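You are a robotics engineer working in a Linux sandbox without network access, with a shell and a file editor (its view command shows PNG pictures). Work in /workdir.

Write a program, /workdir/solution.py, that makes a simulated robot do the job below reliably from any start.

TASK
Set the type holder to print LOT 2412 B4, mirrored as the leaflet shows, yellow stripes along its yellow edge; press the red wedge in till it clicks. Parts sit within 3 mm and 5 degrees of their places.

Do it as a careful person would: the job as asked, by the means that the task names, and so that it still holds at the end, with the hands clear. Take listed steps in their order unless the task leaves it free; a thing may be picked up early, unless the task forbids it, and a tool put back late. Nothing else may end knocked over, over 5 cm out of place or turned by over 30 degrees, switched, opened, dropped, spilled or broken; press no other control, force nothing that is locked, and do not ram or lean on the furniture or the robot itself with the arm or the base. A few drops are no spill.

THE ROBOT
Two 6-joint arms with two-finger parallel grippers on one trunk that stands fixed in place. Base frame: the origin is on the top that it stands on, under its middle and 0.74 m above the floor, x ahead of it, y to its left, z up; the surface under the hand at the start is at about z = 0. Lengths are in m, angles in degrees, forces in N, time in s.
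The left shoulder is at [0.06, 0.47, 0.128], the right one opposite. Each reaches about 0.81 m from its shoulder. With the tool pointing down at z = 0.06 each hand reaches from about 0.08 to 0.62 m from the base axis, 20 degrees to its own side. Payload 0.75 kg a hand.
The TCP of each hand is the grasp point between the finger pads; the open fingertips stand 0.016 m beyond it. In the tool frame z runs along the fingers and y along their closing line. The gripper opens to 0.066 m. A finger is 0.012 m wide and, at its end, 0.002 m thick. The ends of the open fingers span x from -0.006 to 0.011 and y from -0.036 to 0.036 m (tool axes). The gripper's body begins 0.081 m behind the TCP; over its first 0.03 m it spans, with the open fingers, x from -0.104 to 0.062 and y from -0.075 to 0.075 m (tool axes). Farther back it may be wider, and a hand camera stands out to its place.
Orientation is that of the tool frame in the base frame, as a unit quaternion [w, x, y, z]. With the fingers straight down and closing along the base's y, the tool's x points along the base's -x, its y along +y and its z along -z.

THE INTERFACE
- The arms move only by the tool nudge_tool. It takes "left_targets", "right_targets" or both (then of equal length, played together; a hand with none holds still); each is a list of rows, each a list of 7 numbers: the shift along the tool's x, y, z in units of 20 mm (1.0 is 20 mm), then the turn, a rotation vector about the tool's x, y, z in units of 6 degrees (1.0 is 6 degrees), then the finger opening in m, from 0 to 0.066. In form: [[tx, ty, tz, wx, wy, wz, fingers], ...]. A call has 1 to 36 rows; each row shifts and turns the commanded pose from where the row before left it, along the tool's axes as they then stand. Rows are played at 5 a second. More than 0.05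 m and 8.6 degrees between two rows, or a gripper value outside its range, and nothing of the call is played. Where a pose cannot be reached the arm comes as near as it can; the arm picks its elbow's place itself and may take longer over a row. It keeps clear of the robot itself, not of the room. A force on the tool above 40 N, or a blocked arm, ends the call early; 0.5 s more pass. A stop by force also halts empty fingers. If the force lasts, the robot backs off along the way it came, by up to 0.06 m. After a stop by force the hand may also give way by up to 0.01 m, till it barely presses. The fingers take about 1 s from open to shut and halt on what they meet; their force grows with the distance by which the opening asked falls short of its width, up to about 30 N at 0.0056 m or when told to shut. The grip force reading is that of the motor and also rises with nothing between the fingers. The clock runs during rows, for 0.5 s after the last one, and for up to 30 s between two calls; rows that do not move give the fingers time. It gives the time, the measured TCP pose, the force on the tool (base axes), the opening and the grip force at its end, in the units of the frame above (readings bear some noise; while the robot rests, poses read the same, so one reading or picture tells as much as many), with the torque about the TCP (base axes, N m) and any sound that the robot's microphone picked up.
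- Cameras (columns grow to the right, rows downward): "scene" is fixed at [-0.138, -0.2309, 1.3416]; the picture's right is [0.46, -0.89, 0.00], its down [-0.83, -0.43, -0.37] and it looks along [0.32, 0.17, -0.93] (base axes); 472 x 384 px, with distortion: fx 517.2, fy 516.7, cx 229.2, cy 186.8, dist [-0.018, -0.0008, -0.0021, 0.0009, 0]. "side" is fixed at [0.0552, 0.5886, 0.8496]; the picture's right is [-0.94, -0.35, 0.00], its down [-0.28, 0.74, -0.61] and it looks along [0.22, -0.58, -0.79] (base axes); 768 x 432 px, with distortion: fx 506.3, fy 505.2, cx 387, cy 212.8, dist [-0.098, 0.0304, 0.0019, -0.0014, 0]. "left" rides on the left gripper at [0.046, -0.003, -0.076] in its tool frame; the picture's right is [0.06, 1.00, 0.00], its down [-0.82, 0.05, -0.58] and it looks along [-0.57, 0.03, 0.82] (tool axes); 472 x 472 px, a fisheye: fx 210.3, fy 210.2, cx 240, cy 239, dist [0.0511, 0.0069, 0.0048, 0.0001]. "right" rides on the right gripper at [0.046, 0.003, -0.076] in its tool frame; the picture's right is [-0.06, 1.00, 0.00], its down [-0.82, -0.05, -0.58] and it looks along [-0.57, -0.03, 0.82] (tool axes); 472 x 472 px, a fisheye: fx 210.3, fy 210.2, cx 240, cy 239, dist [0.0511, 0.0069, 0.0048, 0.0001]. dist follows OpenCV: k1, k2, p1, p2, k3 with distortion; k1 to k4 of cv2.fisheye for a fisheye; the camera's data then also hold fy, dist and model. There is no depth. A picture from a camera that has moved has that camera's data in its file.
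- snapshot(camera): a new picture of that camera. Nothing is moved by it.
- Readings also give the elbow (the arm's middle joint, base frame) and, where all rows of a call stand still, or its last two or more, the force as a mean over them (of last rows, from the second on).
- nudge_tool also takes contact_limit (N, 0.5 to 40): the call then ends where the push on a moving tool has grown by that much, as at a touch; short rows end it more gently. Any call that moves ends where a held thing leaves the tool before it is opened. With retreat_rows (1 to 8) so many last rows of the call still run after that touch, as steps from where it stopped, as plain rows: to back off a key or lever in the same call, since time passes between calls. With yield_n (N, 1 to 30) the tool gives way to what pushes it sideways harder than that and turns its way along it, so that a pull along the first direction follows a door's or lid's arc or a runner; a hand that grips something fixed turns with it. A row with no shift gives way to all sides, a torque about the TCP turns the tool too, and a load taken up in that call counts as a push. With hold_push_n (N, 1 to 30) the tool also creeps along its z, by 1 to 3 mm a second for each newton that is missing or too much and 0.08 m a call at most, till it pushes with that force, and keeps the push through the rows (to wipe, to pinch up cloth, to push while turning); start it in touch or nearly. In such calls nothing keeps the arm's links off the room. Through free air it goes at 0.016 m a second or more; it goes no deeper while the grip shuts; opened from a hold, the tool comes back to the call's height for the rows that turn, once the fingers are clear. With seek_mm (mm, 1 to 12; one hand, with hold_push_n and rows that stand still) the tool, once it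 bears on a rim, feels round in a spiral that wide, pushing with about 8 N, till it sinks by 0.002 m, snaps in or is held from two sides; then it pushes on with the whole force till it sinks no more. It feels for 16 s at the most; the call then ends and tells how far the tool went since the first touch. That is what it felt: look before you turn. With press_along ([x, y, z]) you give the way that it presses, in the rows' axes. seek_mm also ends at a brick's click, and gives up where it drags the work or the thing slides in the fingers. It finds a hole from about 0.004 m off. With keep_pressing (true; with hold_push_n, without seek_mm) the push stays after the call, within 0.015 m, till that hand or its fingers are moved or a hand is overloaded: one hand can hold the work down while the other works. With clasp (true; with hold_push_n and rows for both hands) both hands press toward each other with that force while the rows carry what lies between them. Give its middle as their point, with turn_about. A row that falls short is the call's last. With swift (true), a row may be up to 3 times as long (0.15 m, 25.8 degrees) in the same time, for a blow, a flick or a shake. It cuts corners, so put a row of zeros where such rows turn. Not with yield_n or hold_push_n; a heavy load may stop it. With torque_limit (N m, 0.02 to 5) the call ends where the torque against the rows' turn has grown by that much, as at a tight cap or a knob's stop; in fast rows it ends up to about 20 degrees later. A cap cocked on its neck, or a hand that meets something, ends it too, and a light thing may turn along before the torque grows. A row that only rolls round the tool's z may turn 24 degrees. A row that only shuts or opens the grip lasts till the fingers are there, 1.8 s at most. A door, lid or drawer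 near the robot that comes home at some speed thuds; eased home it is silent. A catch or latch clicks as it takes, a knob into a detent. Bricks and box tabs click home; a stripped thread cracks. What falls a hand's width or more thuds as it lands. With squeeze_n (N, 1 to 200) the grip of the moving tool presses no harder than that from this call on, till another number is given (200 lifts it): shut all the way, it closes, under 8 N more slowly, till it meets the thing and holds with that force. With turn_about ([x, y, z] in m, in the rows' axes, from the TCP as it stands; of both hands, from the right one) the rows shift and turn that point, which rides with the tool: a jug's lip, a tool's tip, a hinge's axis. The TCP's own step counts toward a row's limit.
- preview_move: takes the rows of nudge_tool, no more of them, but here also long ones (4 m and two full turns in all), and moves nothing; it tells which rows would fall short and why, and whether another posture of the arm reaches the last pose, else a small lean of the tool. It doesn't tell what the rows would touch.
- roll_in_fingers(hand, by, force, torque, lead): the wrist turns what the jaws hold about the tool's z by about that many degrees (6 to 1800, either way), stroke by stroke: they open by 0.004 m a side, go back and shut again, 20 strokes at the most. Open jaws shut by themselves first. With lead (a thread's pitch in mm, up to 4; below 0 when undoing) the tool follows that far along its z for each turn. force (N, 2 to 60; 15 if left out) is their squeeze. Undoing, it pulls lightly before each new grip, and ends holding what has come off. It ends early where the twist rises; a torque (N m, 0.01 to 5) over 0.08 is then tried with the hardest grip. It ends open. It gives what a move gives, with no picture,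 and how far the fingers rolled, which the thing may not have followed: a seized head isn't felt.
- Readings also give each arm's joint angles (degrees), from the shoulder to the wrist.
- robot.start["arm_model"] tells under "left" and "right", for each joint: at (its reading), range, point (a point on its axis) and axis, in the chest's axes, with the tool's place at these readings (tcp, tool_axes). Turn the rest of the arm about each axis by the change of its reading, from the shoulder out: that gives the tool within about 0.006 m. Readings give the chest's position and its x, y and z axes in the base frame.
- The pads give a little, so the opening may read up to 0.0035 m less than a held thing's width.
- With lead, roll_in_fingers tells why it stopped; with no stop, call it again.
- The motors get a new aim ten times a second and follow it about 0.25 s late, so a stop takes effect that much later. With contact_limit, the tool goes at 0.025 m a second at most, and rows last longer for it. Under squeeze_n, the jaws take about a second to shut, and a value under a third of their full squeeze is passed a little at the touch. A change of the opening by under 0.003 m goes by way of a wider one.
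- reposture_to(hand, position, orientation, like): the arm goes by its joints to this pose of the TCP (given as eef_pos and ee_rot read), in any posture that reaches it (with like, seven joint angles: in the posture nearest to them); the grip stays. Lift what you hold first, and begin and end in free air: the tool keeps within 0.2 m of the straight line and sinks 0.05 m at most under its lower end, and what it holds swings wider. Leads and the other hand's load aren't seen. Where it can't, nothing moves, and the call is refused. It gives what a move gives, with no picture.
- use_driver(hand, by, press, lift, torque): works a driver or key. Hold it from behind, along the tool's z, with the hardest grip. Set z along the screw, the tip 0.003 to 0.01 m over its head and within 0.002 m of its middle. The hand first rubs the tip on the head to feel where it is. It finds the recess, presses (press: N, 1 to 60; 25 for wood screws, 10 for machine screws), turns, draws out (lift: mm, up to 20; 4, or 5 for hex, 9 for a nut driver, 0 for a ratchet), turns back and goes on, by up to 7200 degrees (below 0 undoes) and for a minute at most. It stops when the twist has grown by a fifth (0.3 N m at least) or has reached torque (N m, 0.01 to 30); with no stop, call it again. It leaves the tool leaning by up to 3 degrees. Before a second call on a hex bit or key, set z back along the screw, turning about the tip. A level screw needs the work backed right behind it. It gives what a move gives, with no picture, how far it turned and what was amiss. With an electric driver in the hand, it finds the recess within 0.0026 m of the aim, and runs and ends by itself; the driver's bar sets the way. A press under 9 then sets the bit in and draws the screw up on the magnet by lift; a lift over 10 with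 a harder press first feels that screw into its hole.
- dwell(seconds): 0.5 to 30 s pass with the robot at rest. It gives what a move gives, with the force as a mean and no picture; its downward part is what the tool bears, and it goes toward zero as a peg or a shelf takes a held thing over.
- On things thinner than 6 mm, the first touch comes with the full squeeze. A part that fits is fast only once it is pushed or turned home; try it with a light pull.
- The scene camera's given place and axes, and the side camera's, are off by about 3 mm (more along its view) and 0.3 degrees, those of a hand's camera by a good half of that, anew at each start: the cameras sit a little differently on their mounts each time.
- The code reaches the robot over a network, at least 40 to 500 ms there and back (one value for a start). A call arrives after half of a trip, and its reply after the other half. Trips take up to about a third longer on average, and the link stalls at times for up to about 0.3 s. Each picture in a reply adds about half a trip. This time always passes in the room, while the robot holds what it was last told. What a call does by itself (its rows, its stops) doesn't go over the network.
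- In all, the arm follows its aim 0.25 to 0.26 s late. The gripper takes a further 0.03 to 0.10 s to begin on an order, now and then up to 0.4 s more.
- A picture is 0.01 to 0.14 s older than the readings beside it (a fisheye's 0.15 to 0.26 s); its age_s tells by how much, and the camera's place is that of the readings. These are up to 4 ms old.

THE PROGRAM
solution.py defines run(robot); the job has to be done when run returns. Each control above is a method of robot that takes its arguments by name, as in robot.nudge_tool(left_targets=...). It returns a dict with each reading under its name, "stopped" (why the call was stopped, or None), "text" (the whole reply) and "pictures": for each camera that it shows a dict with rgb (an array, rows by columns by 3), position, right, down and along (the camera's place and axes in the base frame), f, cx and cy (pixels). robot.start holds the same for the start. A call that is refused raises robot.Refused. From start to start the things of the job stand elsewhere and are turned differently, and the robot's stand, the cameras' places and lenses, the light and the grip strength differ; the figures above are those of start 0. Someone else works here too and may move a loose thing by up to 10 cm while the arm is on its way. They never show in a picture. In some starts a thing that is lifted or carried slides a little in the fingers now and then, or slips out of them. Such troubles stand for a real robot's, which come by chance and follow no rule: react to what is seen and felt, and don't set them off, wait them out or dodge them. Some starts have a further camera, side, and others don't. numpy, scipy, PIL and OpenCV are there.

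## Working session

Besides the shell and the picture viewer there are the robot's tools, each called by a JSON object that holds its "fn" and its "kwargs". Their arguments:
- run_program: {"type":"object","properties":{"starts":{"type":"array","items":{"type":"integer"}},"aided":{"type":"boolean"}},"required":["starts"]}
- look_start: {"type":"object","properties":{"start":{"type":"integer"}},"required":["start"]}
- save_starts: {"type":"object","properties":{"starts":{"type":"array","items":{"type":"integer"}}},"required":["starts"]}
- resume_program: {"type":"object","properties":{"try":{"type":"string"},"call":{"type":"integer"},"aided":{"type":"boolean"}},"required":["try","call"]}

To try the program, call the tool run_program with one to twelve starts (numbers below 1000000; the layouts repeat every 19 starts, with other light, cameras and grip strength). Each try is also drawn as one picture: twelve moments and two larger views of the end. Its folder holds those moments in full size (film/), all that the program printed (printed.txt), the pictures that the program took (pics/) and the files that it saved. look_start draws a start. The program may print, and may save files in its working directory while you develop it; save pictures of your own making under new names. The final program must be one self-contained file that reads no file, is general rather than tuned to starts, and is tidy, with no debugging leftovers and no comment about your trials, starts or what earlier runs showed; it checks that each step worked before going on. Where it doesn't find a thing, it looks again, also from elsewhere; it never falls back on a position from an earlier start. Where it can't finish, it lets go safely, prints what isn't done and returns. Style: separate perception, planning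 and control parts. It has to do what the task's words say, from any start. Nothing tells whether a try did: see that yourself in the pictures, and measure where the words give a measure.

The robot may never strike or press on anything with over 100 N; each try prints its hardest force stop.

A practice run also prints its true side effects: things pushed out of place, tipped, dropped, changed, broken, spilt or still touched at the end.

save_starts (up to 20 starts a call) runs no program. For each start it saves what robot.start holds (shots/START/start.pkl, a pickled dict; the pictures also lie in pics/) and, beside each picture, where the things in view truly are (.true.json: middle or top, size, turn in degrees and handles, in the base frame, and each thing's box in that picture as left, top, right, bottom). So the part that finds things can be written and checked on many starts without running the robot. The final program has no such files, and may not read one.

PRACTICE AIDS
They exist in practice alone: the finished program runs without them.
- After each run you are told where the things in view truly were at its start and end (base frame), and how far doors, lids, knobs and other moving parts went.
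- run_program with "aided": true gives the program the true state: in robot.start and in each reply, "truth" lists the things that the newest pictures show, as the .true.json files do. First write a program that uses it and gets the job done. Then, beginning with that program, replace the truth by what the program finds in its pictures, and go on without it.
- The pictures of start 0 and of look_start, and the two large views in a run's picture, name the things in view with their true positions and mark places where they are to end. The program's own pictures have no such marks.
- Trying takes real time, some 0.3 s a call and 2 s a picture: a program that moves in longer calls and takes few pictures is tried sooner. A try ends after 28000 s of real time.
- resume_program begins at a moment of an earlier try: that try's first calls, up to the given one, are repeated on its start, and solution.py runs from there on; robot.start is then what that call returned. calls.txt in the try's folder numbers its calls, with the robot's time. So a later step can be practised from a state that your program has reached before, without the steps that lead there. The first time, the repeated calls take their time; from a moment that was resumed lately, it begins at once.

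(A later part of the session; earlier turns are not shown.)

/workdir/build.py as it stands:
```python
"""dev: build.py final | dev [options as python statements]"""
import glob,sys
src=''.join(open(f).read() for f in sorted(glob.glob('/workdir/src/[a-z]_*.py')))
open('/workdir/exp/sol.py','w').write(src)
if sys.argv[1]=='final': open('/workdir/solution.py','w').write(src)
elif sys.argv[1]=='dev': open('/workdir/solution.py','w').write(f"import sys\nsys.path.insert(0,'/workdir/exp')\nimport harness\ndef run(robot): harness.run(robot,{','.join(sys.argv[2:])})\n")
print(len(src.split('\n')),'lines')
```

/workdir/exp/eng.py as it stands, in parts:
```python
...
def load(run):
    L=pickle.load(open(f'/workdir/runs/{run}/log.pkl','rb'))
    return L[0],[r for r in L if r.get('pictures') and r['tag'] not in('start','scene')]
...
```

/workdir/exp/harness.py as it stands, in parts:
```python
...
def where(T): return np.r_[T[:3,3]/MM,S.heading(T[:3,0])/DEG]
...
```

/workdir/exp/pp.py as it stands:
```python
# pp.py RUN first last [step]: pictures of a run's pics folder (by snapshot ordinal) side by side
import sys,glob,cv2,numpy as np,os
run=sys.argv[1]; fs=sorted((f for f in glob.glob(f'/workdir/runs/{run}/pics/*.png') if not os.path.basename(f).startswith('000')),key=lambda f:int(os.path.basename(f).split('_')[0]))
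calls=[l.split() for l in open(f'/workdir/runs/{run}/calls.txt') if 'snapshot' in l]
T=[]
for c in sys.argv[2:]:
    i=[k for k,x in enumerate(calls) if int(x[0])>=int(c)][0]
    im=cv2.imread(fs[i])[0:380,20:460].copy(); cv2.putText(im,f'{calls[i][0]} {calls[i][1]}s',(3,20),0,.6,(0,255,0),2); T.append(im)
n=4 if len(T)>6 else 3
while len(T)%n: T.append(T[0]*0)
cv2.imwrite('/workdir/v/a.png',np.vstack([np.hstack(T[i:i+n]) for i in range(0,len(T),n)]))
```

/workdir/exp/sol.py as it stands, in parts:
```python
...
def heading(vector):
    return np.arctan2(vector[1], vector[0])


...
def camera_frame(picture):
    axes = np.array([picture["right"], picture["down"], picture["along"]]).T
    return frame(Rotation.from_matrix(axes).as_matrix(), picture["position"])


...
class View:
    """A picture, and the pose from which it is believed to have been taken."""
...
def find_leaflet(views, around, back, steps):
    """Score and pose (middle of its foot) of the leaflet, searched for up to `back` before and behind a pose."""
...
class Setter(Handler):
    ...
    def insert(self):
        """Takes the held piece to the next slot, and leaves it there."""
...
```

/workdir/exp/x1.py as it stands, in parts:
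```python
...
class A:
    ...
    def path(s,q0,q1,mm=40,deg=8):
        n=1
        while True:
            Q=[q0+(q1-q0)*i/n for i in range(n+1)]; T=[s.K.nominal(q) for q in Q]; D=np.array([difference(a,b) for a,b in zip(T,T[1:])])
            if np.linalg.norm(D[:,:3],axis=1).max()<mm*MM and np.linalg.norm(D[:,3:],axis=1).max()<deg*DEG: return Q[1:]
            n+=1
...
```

View /workdir/runs/029_start1024/film.png

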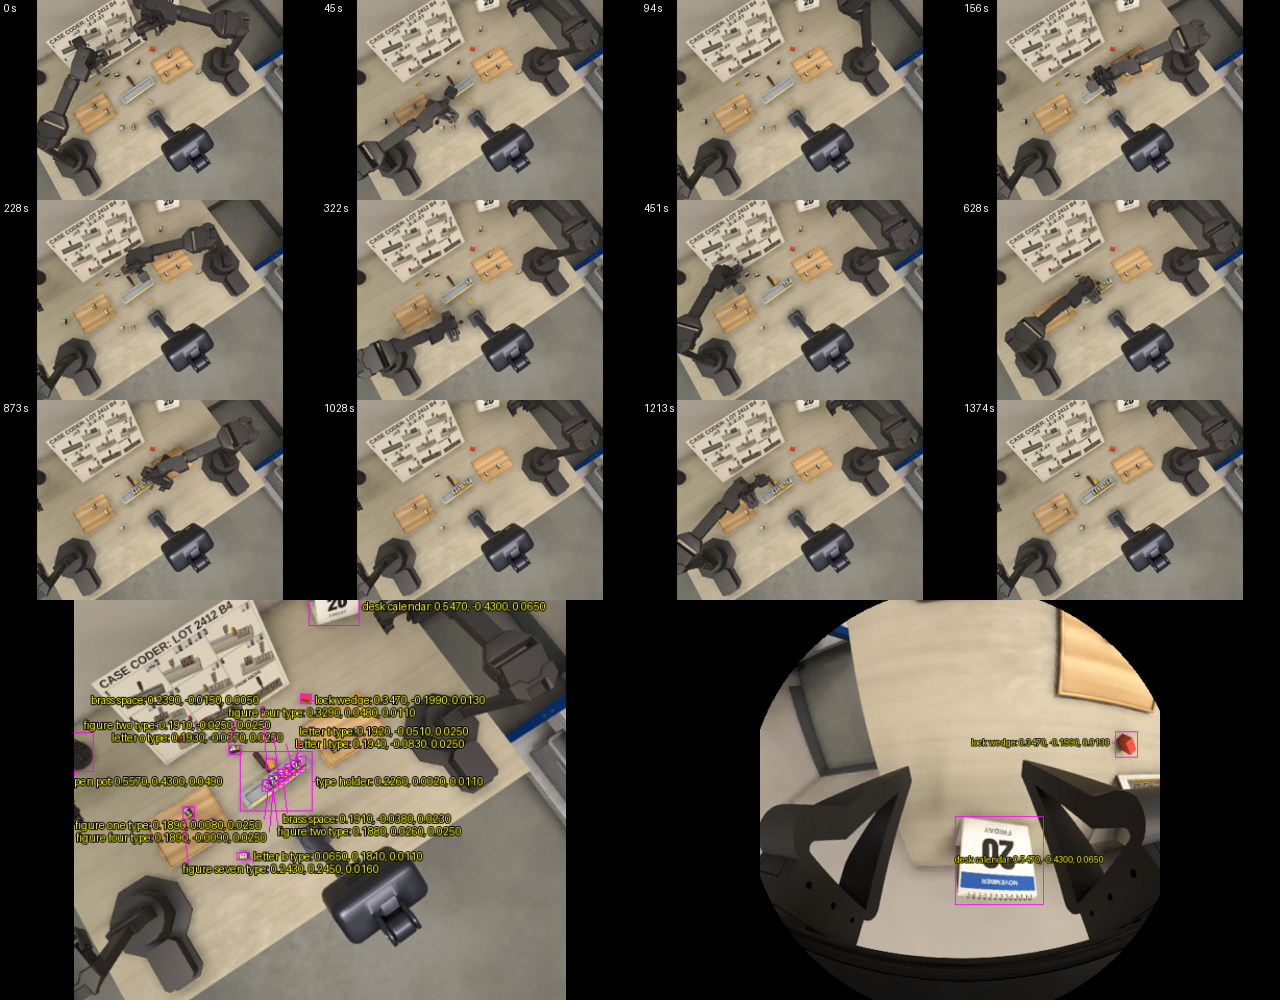

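```bash
cd /workdir && cat > exp/where.py <<'EOF'
# where.py RUN x y first last: snapshots whose camera is near a point
import sys,glob,json,os,numpy as np
run=sys.argv[1]; p=np.array([float(sys.argv[2]),float(sys.argv[3]),5])*1e-3
fs=sorted((f for f in glob.glob(f'/workdir/runs/{run}/pics/*.json') if not os.path.basename(f).startswith('000')),key=lambda f:int(os.path.basename(f).split('_')[0]))
calls=[l.split() for l in open(f'/workdir/runs/{run}/calls.txt') if 'snapshot' in l]
out=[]
for f,c in zip(fs,calls):
    j=json.load(open(f)); d=p-np.array(j['position'])
    if int(sys.argv[4])<=int(c[0])<=int(sys.argv[5]) and np.linalg.norm(d)<float(sys.argv[6]): out.append(f"{c[0]}({float(c[1]):.0f}s {os.path.basename(f).split('_')[1][0]} d{np.linalg.norm(d)*1e3:.0f})")
print(' '.join(out))
EOF
python3 exp/where.py 029_start1024 239 -15 150 700 0.27; echo; python3 exp/where.py 029_start1019 213 487 0 1100 0.25; cat runs/029_start1019/pics/004_left.json | tr -d ' \n' | cut -c1-600
```

```text
152(335s l d167) 156(340s l d145) 161(348s l d129) 167(357s l d165) 180(368s l d210) 185(373s l d193) 190(381s l d196) 197(393s l d192) 201(409s r d157) 205(414s r d141) 208(418s r d141) 211(422s r d141) 214(426s r d184) 216(434s r d208) 218(439s r d197) 226(459s l d268) 230(471s l d169) 234(477s l d147) 239(484s l d134) 244(491s l d172) 262(518s r d163) 266(524s r d141) 272(533s r d128) 278(541s r d167) 289(562s r d170) 293(568s r d150) 298(576s r d137) 303(583s r d170) 307(597s l d234) 311(603s l d222) 315(615s l d175) 319(621s l d146) 324(628s l d129) 329(635s l d173) 351(666s r d163) 360(679s r d169) 363(692s r d156) 367(698s r d140) 371(706s r d161) 375(712s r d134) 380(720s r d121) 386(728s r d158) 388(733s r d234) 392(745s r d238) 425(845s r d241) 433(873s r d250) 437(886s r d249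) 473(995s l d131) 477(1008s r d223) 480(1018s l d250) 482(1022s l d264) 485(1032s r d250) 505(1084s r d235) 511(1100s r d269) 524(1140s r d238) 563(1251s r d240)

710(1126s l d232) 712(1131s l d236) 777(1317s l d247) 781(1327s l d223) 783(1332s l d230) 785(1336s l d233) 847(1516s l d244) 853(1529s l d245) 861(1548s l d236) 863(1553s l d231) 920(1716s l d249) 926(1729s l d224) 928(1735s l d231) 986(1905s l d242) 1006(1962s l d237) 1008(1968s l d234) 1010(1973s l d231) 1018(1993s l d242) 1069(2126s l d244) 1071(2132s l d234)
{"position":[0.2331,0.0667,0.2822],"right":[0.9846,0.0815,0.1549],"down":[-0.0422,-0.7481,0.6623],"along":[0.1699,-0.6586,-0.7331],"f":210.3,"cx":240.0,"cy":239.0,"fy":210.2,"dist":[0.0511,0.0069,0.0048,0.0001],"model":"fisheye","age_s":0.243}
```

```bash
cd /workdir && python3 exp/pp.py 029_start1024 197 201 205 214 218 230 262 371 388 392 425 473
```

```text
(no output)
```

View /workdir/v/a.png

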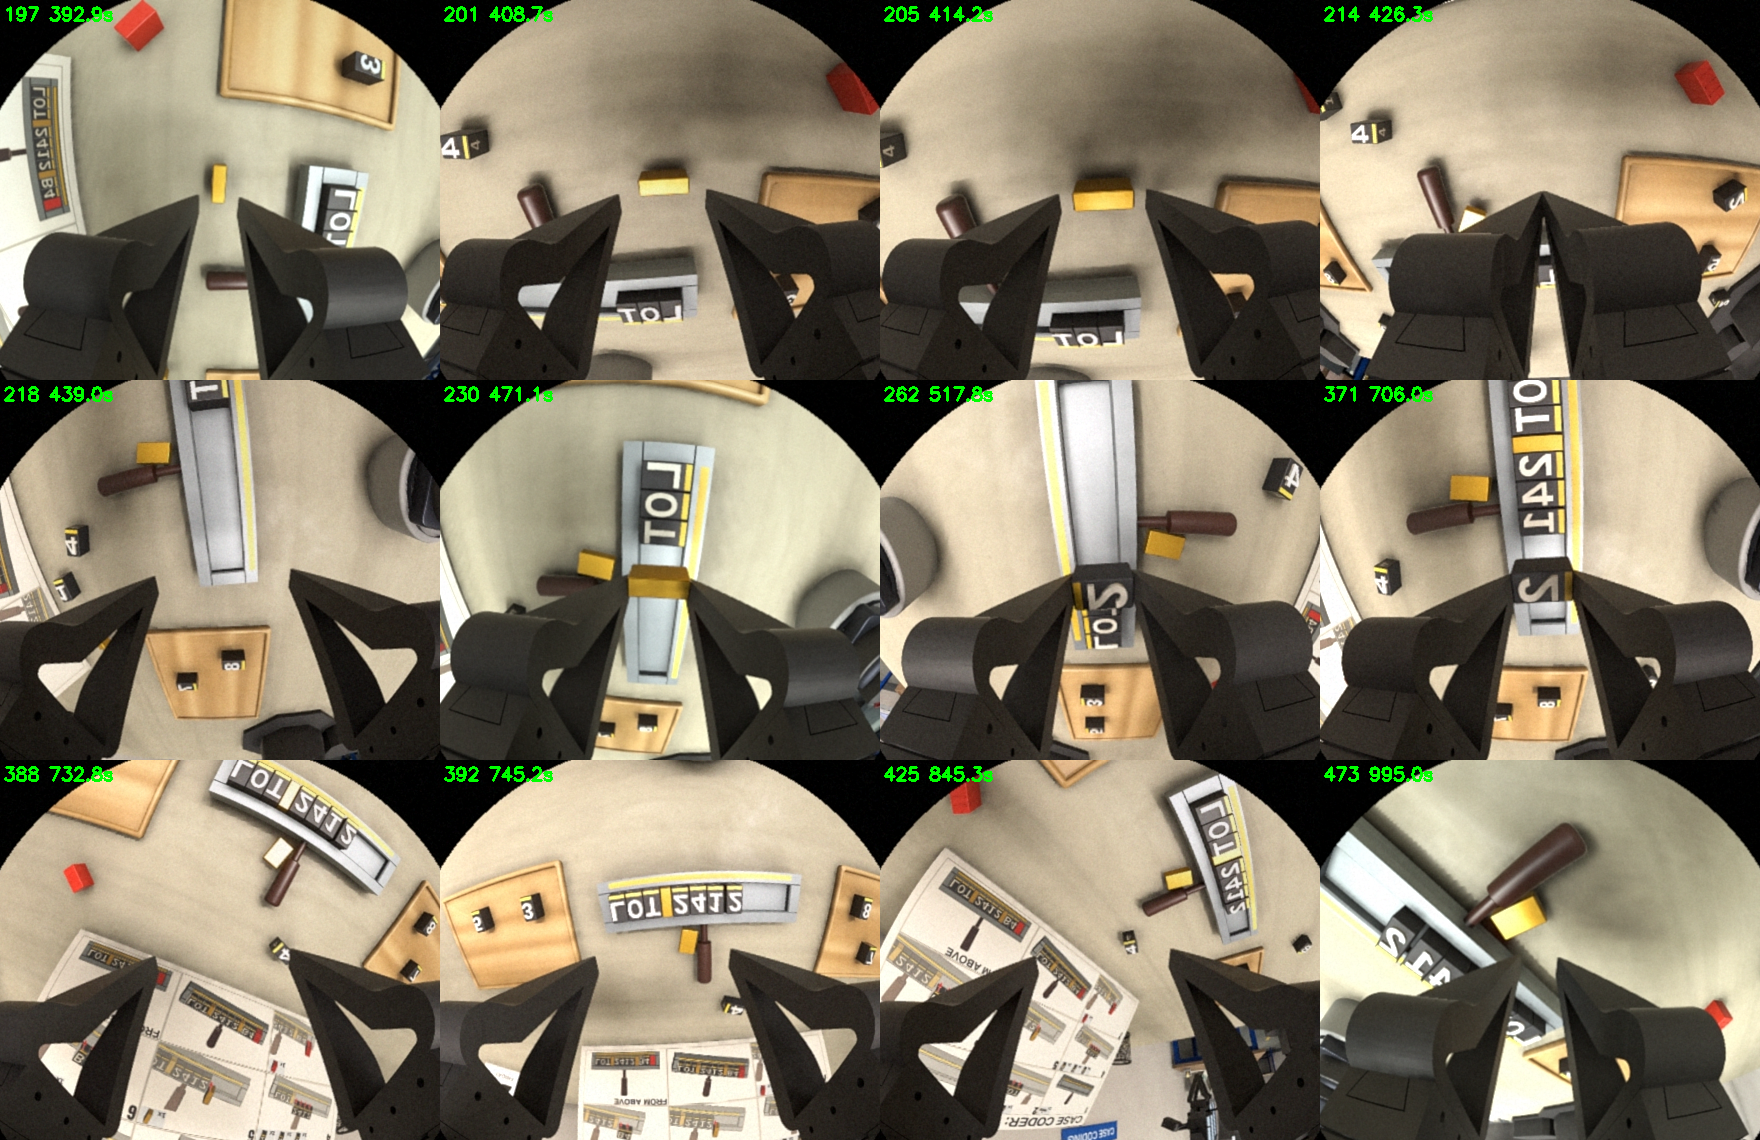

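```bash
cd /workdir && python3 exp/where.py 029_start1019 213 487 0 720 0.36; awk '$1>=300 && $1<=440' runs/029_start1019/calls.txt | awk '{printf "%s:%s%s ",$1,int($2),substr($4,1,1)} END{print ""}' | cut -c1-1500; python3 - <<'EOF'
import glob,json,os,numpy as np
run='029_start1019'
fs=sorted((f for f in glob.glob(f'/workdir/runs/{run}/pics/*.json') if not os.path.basename(f).startswith('000')),key=lambda f:int(os.path.basename(f).split('_')[0]))
calls=[l.split() for l in open(f'/workdir/runs/{run}/calls.txt') if 'snapshot' in l]
for f,c in zip(fs,calls):
    j=json.load(open(f))
    if int(c[0])<30 or 270<int(c[0])<470: print(c[0],c[1],os.path.basename(f).split('_')[1][0],(np.array(j['position'])*1e3).round().astype(int).tolist(),end=' | ')
EOF
```

```text
9(34s l d269) 13(45s l d323) 19(66s l d264) 446(584s l d347) 448(592s l d355) 452(605s l d335) 492(714s l d267) 494(720s l d288) 499(733s l d342) 507(757s l d333) 515(780s l d335) 521(798s l d331) 526(812s l d288) 531(826s l d298) 535(832s l d287) 538(836s l d288) 541(839s l d288) 590(937s l d325) 594(942s l d315) 710(1126s l d232) 712(1131s l d236) 714(1135s l d279)
300:422p 301:422p 302:422p 303:422p 304:423p 305:423p 306:423p 307:423p 308:424p 309:424p 310:424p 311:424p 312:425p 313:425p 314:425p 315:426p 316:426p 317:427p 318:427p 319:427p 320:427p 321:428p 322:428p 323:428p 324:429p 325:429p 326:429p 327:429p 328:430p 329:430p 330:431n 331:437n 332:439n 333:439s 334:442n 335:444n 336:444s 337:454n 338:454s 339:461n 340:466n 341:466s 342:469p 343:469p 344:470p 345:470p 346:470p 347:471p 348:471p 349:471p 350:471p 351:472p 352:472p 353:472p 354:473p 355:473p 356:473p 357:474p 358:474p 359:474p 360:474p 361:475p 362:475p 363:475p 364:475p 365:475p 366:476p 367:476p 368:476p 369:477p 370:477p 371:478p 372:478p 373:478p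 374:479p 375:479p 376:479p 377:481n 378:483n 379:483s 380:486n 381:494n 382:494s 383:496p 384:497p 385:497p 386:497p 387:497p 388:498p 389:498p 390:499p 391:499p 392:499p 393:500p 394:500p 395:500p 396:501p 397:501p 398:501p 399:501p 400:502p 401:506n 402:508n 403:508s 404:510n 405:512n 406:513s 407:514p 408:514p 409:515p 410:515p 411:515p 412:515p 413:516p 414:516p 415:516p 416:516p 417:517p 418:517p 419:518p 420:518p 421:518p 422:524n 423:526n 424:527s 425:529n 426:531n 427:532n 428:532s 429:534n 430:536n 431:538n 432:543n 433:543s 434:548n 435:548s 436:552n 437:552s 438:561n 439:561s 440:568n 
3 12.4 l [233, 67, 282] | 5 20.2 l [220, 101, 257] | 7 28.6 l [214, 84, 222] | 9 34.4 l [264, 413, 258] | 11 38.9 l [442, 258, 290] | 13 44.6 l [143, 315, 270] | 15 51.7 l [465, 504, 283] | 17 58.2 l [417, 80, 290] | 19 66.5 l [220, 525, 266] | 21 75.0 l [43, 148, 271] | 23 83.2 l [283, 241, 278] | 26 94.5 r [211, -7, 211] | 28 98.6 r [339, -12, 193] | 273 382.4 l [405, 44, 158] | 276 390.1 l [265, 62, 302] | 278 397.9 l [419, 87, 263] | 280 403.0 l [451, -32, 218] | 282 411.3 l [470, 148, 180] | 284 415.7 l [388, 106, 167] | 333 439.3 l [489, 27, 184] | 336 444.6 l [444, 70, 270] | 338 454.5 l [356, 110, 274] | 341 466.9 r [491, -96, 231] | 379 483.8 r [530, -129, 149] | 382 494.6 r [512, -138, 238] | 403 508.5 r [441, -121, 91] | 406 513.0 r [468, -151, 231] | 424 527.0 r [511, -123, 140] | 428 532.7 r [512, -122, 111] | 433 543.4 r [428, -185, 210] | 435 548.7 r [376, -254, 210] | 437 552.5 r [464, -52, 223] | 439 561.4 r [582, -246, 239] | 441 568.2 r [118, -28, 230] | 443 576.6 r [134, -563, 236] | 446 584.2 l [9, 349, 250] | 448 592.5 l [478, 516, 239] | 450 595.9 l [472, 311, 242] | 452 605.1 l [-5, 568, 247] | 455 612.8 r [319, -442, 212] | 457 616.4 r [453, -540, 204]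 | 459 620.5 r [274, -303, 239] | 461 625.8 r [216, -350, 207] | 463 631.7 r [172, -214, 204] | 465 637.2 r [339, -458, 210] | 467 641.0 r [337, -202, 203] | 469 648.5 r [92, -346, 227] | 
```

```bash
cd /workdir && grep -h "pick 1\| 1(" runs/023_start107/trace.txt runs/0*_start{12,31,50,69,88}/trace.txt 2>/dev/null | cut -c1-330; cat src/b_arm.py | sed -n 1,140p; python3 exp/pp.py 029_start1019 9 19 492 494 710 712
```

```text
[48 142s] surveyed 4(193,26,-0) 2(210,-96,1) 3(286,-132,4) 7(348,297,4) 8(285,257,5) B(137,270,1) space(125,157,-0) space(228,335,0) O(489,324,0) T(456,255,0) 1(216,489,1) 5(285,-213,6) L(188,-317,1) 2(442,-215,0) None:side(313,-569,1) wedge(107,-106,2) 4(478,-169,1) missing [] trays [array([306.5, 312.0, 90.0, 207.0, 174.0]), a
[300 544s] pick 1 [216.1 490.4 0.9 -178.4] left lean 0 swing 0 open 42 cost 0.7 -> [200.0 60.0 0.0 0.0] tilt 0
[318 591s] pick 1 [201.0 59.0 0.8 0.2] left lean 0 swing 0 open 42 cost 0.7 -> slot
[44 137s] surveyed 2(210,-95,1) 3(285,-133,3) 4(191,25,1) 2(209,-96,1) 7(346,297,4) 8(284,256,4) B(136,269,0) space(227,334,-0) space(124,157,1) O(488,323,0) T(454,255,1) 1(216,489,1) 5(285,-213,5) L(187,-317,1) 2(441,-215,2) 4(477,-171,3) None:down(288,-564,2) wedge(105,-107,2) missing [] trays [array([303.5, 310.5, 90.0, 210.0
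[244 473s] pick 1 [215.6 489.3 1.1 -178.0] left lean 0 swing 0 open 42 cost 0.7 -> [200.0 60.0 0.0 0.0] tilt 0
[261 530s] pick 1 [200.2 58.3 1.9 -0.3] left lean 0 swing 0 open 42 cost 0.7 -> slot


# ---------------------------------------------------------------- arm model

PAD = np.array([3.5, 0, 12]) * MM


class Kinematics:
    """An arm's nominal chain, and the errors by which the real arm departs from it.

    The errors are six joint offsets, a step of the arm's foot and a step of the hand camera on its mount.
    `mend` corrects what they left unexplained in the newest picture.
    """

    ERROR_SPREAD = np.r_[[2.5 * DEG] * 6, [6 * MM] * 3, [1 * DEG] * 3, [2 * MM] * 3, [0.25 * DEG] * 3]
    UPPER_ARM, FOREARM, HAND, ELBOW_CRANK = 0.306, 0.3, 0.2, 11.3 * DEG

    def __init__(self, start, hand):
        model, chest, used = start["arm_model"][hand], np.array(start["chest position"]), [0, 1, 3, 4, 5, 6]
        self.home = np.radians(model["at"])[used]
        self.limits = np.radians(model["range"])[used]
        self.points = np.array(model["point"])[used] + chest
        self.axes = unit(np.array(model["axis"])[used])
        self.shoulder = self.points[1]
        self.tool = frame(Rotation.from_matrix(np.array(model["tool_axes"]).T).as_matrix(), model["tcp"] + chest)
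        self.mount = inverse(self.tool) @ camera_frame(start["pictures"][hand])
        self.errors, self.mend = np.zeros(18), IDENTITY

    def chain(self, joints):
        """The nominal tool pose, and a point and an axis for each joint."""
        link, points, axes = np.eye(4), [], []
        for point, axis, angle in zip(self.points, self.axes, joints - self.home):
            points.append(apply(link, point))
            axes.append(link[:3, :3] @ axis)
            rotation = turn(axis * angle)
            link = link @ frame(rotation, point - rotation @ point)
        return link @ self.tool, np.array(points), np.array(axes)

    def nominal(self, joints):
        return self.chain(joints)[0]

    def jacobian(self, joints):
        """Shift and turn of the tool in base axes for each joint."""
        pose, points, axes = self.chain(joints)
        return np.vstack([np.cross(axes, pose[:3, 3] - points).T, axes.T])

    def nominal_joints(self, pose, joints):
        """The joint angles near the given ones for a nominal tool pose, or None."""
        joints = np.array(joints, float)
        for _ in range(25):
            now, points, axes = self.chain(joints)
            miss = np.r_[pose[:3, 3] - now[:3, 3], self.HAND * turn_vector(pose[:3, :3] @ now[:3, :3].T)]
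            if np.linalg.norm(miss) < 1e-5:
                return joints
            slope = np.vstack([np.cross(axes, now[:3, 3] - points).T, self.HAND * axes.T])
            step = np.linalg.solve(slope.T @ slope + 1e-6 * np.eye(6), slope.T @ miss)
            joints += step * min(1, 0.4 / np.abs(step).max())
        return None

    def foot(self):
        rotation = turn(self.errors[9:12])
        return frame(rotation, self.points[0] - rotation @ self.points[0] + self.errors[6:9])

    def camera_mount(self):
        return stepped(self.mount, self.errors[12:])

    def pose(self, joints):
        """Where the tool truly is at these joint readings."""
        return self.mend @ self.foot() @ self.nominal(joints + self.errors[:6])

    def elbow(self, joints):
        return apply(self.foot(), self.chain(joints + self.errors[:6])[1][2])

    def camera(self, joints):
        """Where the camera truly is, and the step that each error gives it."""
        tool, points, axes = self.chain(joints + self.errors[:6])
        camera = tool @ self.camera_mount()
        pivots, axes = np.vstack([points, [self.points[0]] * 3]), np.vstack([axes, np.eye(3)])
        turns = np.hstack([np.cross(axes, camera[:3, 3] - pivots) @ camera[:3, :3], axes @ camera[:3, :3]])
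        shifts = np.hstack([camera[:3, :3], np.zeros((3, 3))])
        return self.foot() @ camera, np.vstack([turns[:6], shifts, turns[6:], np.eye(6)]).T

    def joints_for(self, pose):
        """The joint readings at which the tool truly has this pose, elbow up, or None."""
        pose = inverse(self.mend @ self.foot()) @ pose
        wrist = apply(pose, -self.HAND * Z) - self.shoulder
        span = np.linalg.norm(wrist)
        if not 0.12 < span < 0.597:
            return None
        a, b, sign = self.UPPER_ARM, self.FOREARM, self.axes[0, 2]
        lean = np.arctan2(np.hypot(*wrist[:2]), wrist[2]) - np.arccos((a * a + span * span - b * b) / (2 * a * span))
        bend = np.pi - np.arccos((a * a + b * b - span * span) / (2 * a * b))
        roll = wrap(heading(wrist) - heading(pose[:3, 1]) + np.pi / 2)
        seed = [sign * heading(wrist), lean - self.ELBOW_CRANK, bend + self.ELBOW_CRANK, 0, np.pi - lean - bend, sign * roll]
        joints = self.nominal_joints(pose, seed)
        if joints is None:
            return None
        joints = wrap(joints - self.errors[:6])
        inside = (joints > self.limits[:, 0] + 4 * DEG) & (joints < self.limits[:, 1] - 4 * DEG)
        return joints if inside.all() and joints[4] > 12 * DEG else None


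def camera_frame(picture):
    axes = np.array([picture["right"], picture["down"], picture["along"]]).T
    return frame(Rotation.from_matrix(axes).as_matrix(), picture["position"])
```

View /workdir/v/a.png

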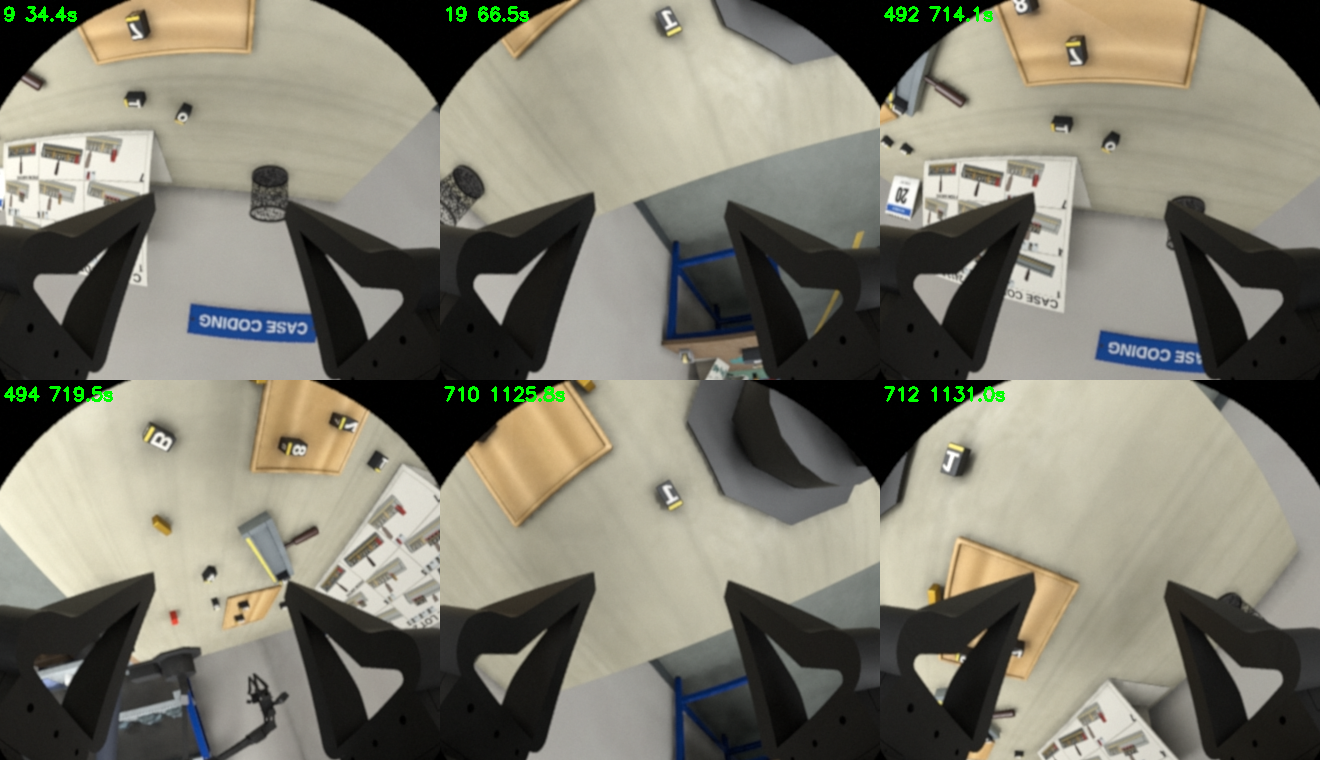

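```bash
cd /workdir && python3 exp/pp.py 029_start1019 333 338 341 379 382 403 406 424 428 433 437 439
```

```text
(no output)
```

View /workdir/v/a.png

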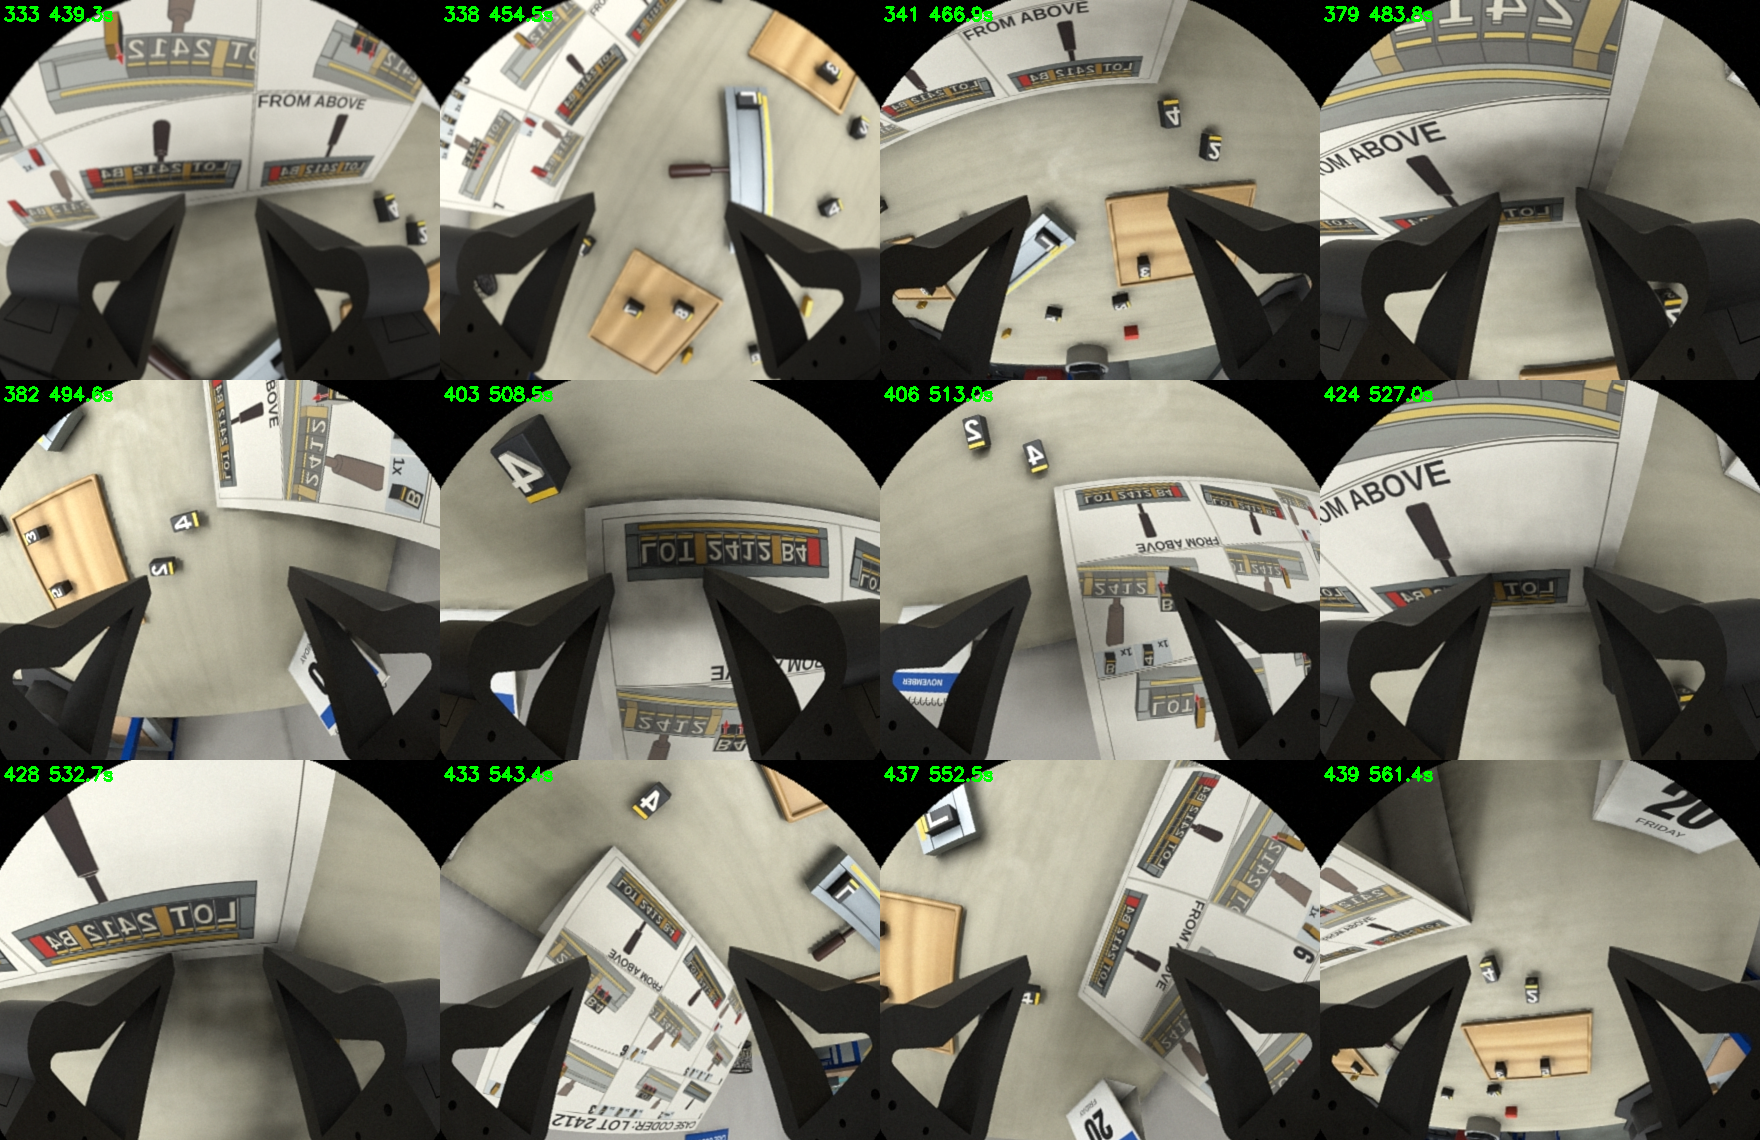

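```bash
cd /workdir && cat > exp/pics.py <<'EOF'
import sys,glob,json,os,cv2,numpy as np
sys.path.insert(0,'/workdir/exp')
import sol as S
def load(f):
    j=json.load(open(f[:-4]+'.json')); j['rgb']=cv2.imread(f)[...,::-1].copy(); return j
def view(f):
    p=load(f); return S.View(p,S.camera_frame(p))
def hand_pics(run):
    fs=sorted((f for f in glob.glob(f'/workdir/runs/{run}/pics/*.png') if not os.path.basename(f).startswith('000')),key=lambda f:int(os.path.basename(f).split('_')[0]))
    calls=[int(l.split()[0]) for l in open(f'/workdir/runs/{run}/calls.txt') if 'snapshot' in l]
    return dict(zip(calls,fs))
def show(p): return np.r_[p[:2,3]*1e3,np.degrees(S.heading(p[:3,0]))].round().astype(int).tolist()
EOF
python3 - <<'EOF'
import sys; sys.path.insert(0,'/workdir/exp')
from pics import *
for r in ['029_start1019','023_start107','021_start88','022_start107']+sorted(x.split('/')[-1] for x in glob.glob('/workdir/runs/029_*'))[1:]:
    f=f'/workdir/runs/{r}/pics/000_scene.png'
    if os.path.exists(f):
        s,p=S.find_leaflet([view(f)],S.FAR_SIDE,0.12,(37,9)); print(r,round(float(s),2),show(p))
EOF
grep -o "leaflet.*" runs/023_start107/trace.txt | head -2 | cut -c1-200; ls shots | wc -l; ls exp | tr '\n' ' '; python3 - <<'EOF'
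import cv2,numpy as np
a=[cv2.resize(cv2.imread(f'/workdir/runs/{r}/pics/000_scene.png'),None,fx=1.6,fy=1.6,interpolation=cv2.INTER_CUBIC) for r in ('029_start1019','023_start107')]
cv2.imwrite('/workdir/v/a.png',np.hstack(a))
EOF
```

```text
029_start1019 0.68 [519, 45, -93]
023_start107 0.67 [513, 45, -93]
029_start1020 0.44 [470, -158, -90]
029_start1021 0.44 [490, -111, -80]
029_start1022 0.65 [503, -98, -90]
029_start1023 0.44 [470, 22, -90]
029_start1024 0.44 [397, 30, -90]
029_start1025 0.6 [433, -67, -93]
029_start1026 0.6 [442, -66, -80]
029_start1027 0.67 [470, 8, -90]
029_start1028 0.63 [488, -142, -93]
029_start1029 0.69 [530, 68, -90]
029_start1030 0.63 [499, 142, -93]
leaflet [522.7 44.3 0.0 -93.4] 0.71805036 [array([0.5, 0.8, -0.3, -2.6, -0.6, 1.0, -0.0, 0.3, 2.0, -0.0, -0.2, -0.1, 1.2, 1.6, 1.4, -0.3, 0.0, 0.0]), array([-0.7, 0.5, 0.3, 2.9, -2.2, 0.5, 0.6, -0.3, 
39
__pycache__ an1.py an2.py arm.py ba.py ba2.py ba_005_start0.pkl base.py blind.py camtruth.py chk.pkl chk.py ck.py crops.py d005.pkl dev.py drop.py dry.py e20.py e21.py e22.py e23.py e24.py e25.py e26.py e27.py e28.py e29.py e30.py ed.py eng.py err0.pkl errmodel.py fin.py final_024.py final_029.py fit0.py glyph_means.pkl glyphs.py h0.py harness.py hv.py j1.py j2.py j3.py j4.py j5.py j6.py joints.pkl kin.py lay.py leaflets.pkl lk.py loads.pkl looks_010_start0.pkl looks_010_start3.pkl looks_011_start0.pkl looks_011_start1.pkl looks_011_start3.pkl looks_011_start5.pkl looks_014_start20.pkl looks_014_start21.pkl looks_014_start26.pkl looks_014_start27.pkl looks_014_start32.pkl looks_014_start33.pkl looks_014_start36.pkl looks_014_start37.pkl lst.py lying_017_start43.pkl lying_017_start52.pkl lying_020_start42.pkl lying_020_start59.pkl lying_020_start61.pkl lying_020_start63.pkl lying_020_start65.pkl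 mkglyph.py mkload.py mkset.py mkstray.py ov.py ov2.py pics.py plot.py pp.py probe.py q1.py rectify.py rel.py rp.py rp2.out rp2.py sat.py set_009_start10.pkl set_009_start13.pkl set_009_start3.pkl set_009_start5.pkl sf.py sf2.py sm.py smoke.py sol.py stray_020.pkl stray_021.pkl sv.py t1.py t10.py t11.py t12.py t13.py t14.py t15.py t16.py t17.py t18.py t19.py t2.py t20.py t21.py t22.py t23.py t24.py t25.py t26.py t27.py t28.py t29.py t3.py t30.py t31.py t32.py t33.py t4.py t40.py t41.py t42.py t43.py t5.py t6.py t7.py t8.py t9.py tplan.py tplan2.py tr.py tt.py undef.py views.py where.py x1.py x2.py 
```

View /workdir/v/a.png

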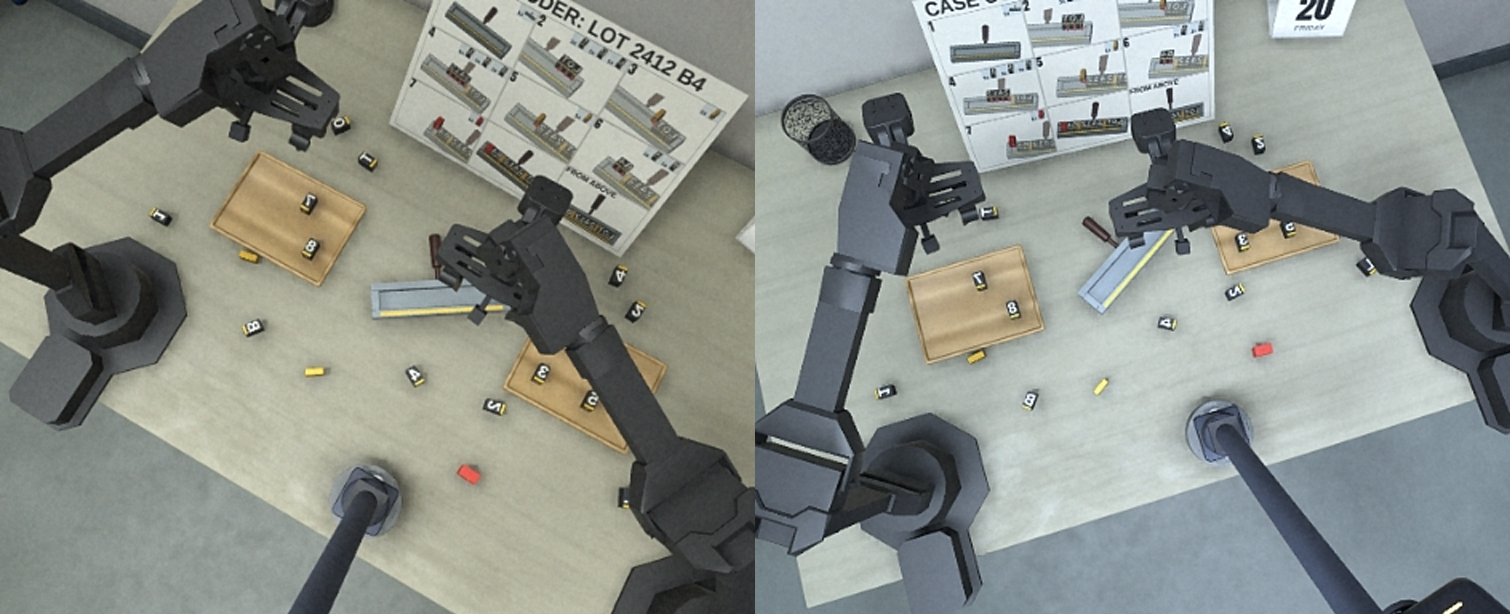

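```bash
cd /workdir && python3 build.py dev maxset=2 maxpics=110
```

```text
2399 lines
```

{"fn": "run_program", "kwargs": {"starts": [1019,1024], "aided": true}}

```text
start 1019: the program ran to its end; ended at 646 s after 255 calls; force stops 0; side effects: type is still touched; picture: runs/030_start1019/film.png
truly, at the start (base frame, m): type holder middle [0.342, 0.068, 0.011], turned -57.0 degrees; letter l type middle [0.183, -0.319, 0.011], turned -68.0 degrees; letter o type middle [0.485, 0.32, 0.011], turned 55.0 degrees; letter t type middle [0.452, 0.252, 0.011], turned -8.0 degrees; brass space middle [0.122, 0.155, 0.009], turned -146.0 degrees; figure two type middle [0.206, -0.098, 0.011], turned 10.0 degrees; figure four type middle [0.188, 0.024, 0.011], turned -29.0 degrees; figure one type middle [0.213, 0.487, 0.011], turned -178.0 degrees; figure two type middle [0.436, -0.218, 0.011], turned 85.0 degrees; brass space middle [0.225, 0.333, 0.009], turned -170.0 degrees; letter b type middle [0.133, 0.269, 0.011], turned -127.0 degrees; figure four type middle [0.474, -0.172, 0.011], turned 94.0 degrees; lock wedge middle [0.103, -0.109, 0.013], turned -4.0 degrees; figure three type middle [0.281, -0.135, 0.016], turned -90.0 degrees; type case middle [0.312, -0.195, 0.005], turned -90.0 degrees; figure five type middle [0.281, -0.215, 0.016], turned -90.0 degrees
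truly, at the end (base frame, m): type holder middle [0.342, 0.068, 0.011], turned -57.0 degrees; letter l type middle [0.355, -0.022, 0.025], turned -57.0 degrees; letter o type middle [0.338, 0.032, 0.181], turned 120.0 degrees; letter t type middle [0.452, 0.252, 0.011], turned -8.0 degrees; brass space middle [0.122, 0.155, 0.009], turned -146.0 degrees; figure two type middle [0.206, -0.098, 0.011], turned 10.0 degrees; figure four type middle [0.188, 0.024, 0.011], turned -29.0 degrees; figure one type middle [0.213, 0.487, 0.011], turned -178.0 degrees; figure two type middle [0.436, -0.218, 0.011], turned 85.0 degrees; brass space middle [0.225, 0.333, 0.009], turned -170.0 degrees; letter b type middle [0.133, 0.269, 0.011], turned -127.0 degrees; figure four type middle [0.474, -0.172, 0.011], turned 94.0 degrees; lock wedge middle [0.103, -0.109, 0.013], turned -4.0 degrees; figure three type middle [0.281, -0.135, 0.016], turned -90.0 degrees; leaflet middle [0.613, 0.041, 0.133], turned -93.0 degrees; figure eight type middle [0.281, 0.255, 0.016], turned -90.0 degrees
[227] Trying again: no way to move 'O'
[255] Trying again: the piece does not go into the holder
[255] STOP maxset
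[255] end real 743s cpu 117s pics 99

start 1024: the program ran to its end; ended at 795 s after 452 calls; force stops 0; side effects: none; picture: runs/030_start1024/film.png
truly, at the start (base frame, m): type holder middle [0.226, 0.002, 0.011], turned -87.0 degrees; letter l type middle [0.329, -0.092, 0.011], turned 54.0 degrees; letter o type middle [0.26, 0.423, 0.011], turned -119.0 degrees; letter t type middle [0.032, 0.126, 0.011], turned 77.0 degrees; brass space middle [0.347, 0.169, 0.009], turned -169.0 degrees; figure two type middle [0.26, -0.258, 0.016], turned 31.0 degrees; figure four type middle [0.329, 0.048, 0.011], turned -14.0 degrees; figure one type middle [0.363, 0.096, 0.011], turned 6.0 degrees; figure two type middle [0.092, -0.343, 0.011], turned -176.0 degrees; brass space middle [0.099, -0.02, 0.009], turned 107.0 degrees; letter b type middle [0.065, 0.181, 0.011], turned 148.0 degrees; figure four type middle [0.425, -0.308, 0.011], turned -140.0 degrees; lock wedge middle [0.347, -0.199, 0.013], turned -45.0 degrees; leaflet middle [0.5, 0.026, 0.133], turned -88.0 degrees; figure seven type middle [0.243, 0.245, 0.016], turned -90.0 degrees; figure eight type middle [0.181, 0.205, 0.016], turned -90.0 degrees
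truly, at the end (base frame, m): type holder middle [0.226, 0.002, 0.011], turned -87.0 degrees; letter l type middle [0.194, -0.083, 0.025], turned -87.0 degrees; letter o type middle [0.193, -0.067, 0.025], turned -87.0 degrees; letter t type middle [0.192, -0.051, 0.025], turned -87.0 degrees; brass space middle [0.187, 0.036, 0.023], turned 93.0 degrees; figure two type middle [0.19, -0.025, 0.025], turned -87.0 degrees; figure four type middle [0.185, 0.065, 0.025], turned -87.0 degrees; figure one type middle [0.189, 0.007, 0.025], turned -87.0 degrees; figure two type middle [0.188, 0.023, 0.025], turned -87.0 degrees; brass space middle [0.191, -0.038, 0.023], turned 93.0 degrees; letter b type middle [0.187, 0.049, 0.025], turned -87.0 degrees; figure four type middle [0.19, -0.009, 0.025], turned -87.0 degrees; lock wedge middle [0.185, 0.082, 0.027], turned 93.0 degrees; desk calendar middle [0.547, -0.43, 0.065], turned -105.0 degrees; pen pot middle [0.557, 0.43, 0.049], turned -90.0 degrees; figure seven type middle [0.243, 0.245, 0.016], turned -90.0 degrees
[452] Done: the row is set and the wedge has clicked.
[452] end real 1019s cpu 115s pics 106
```

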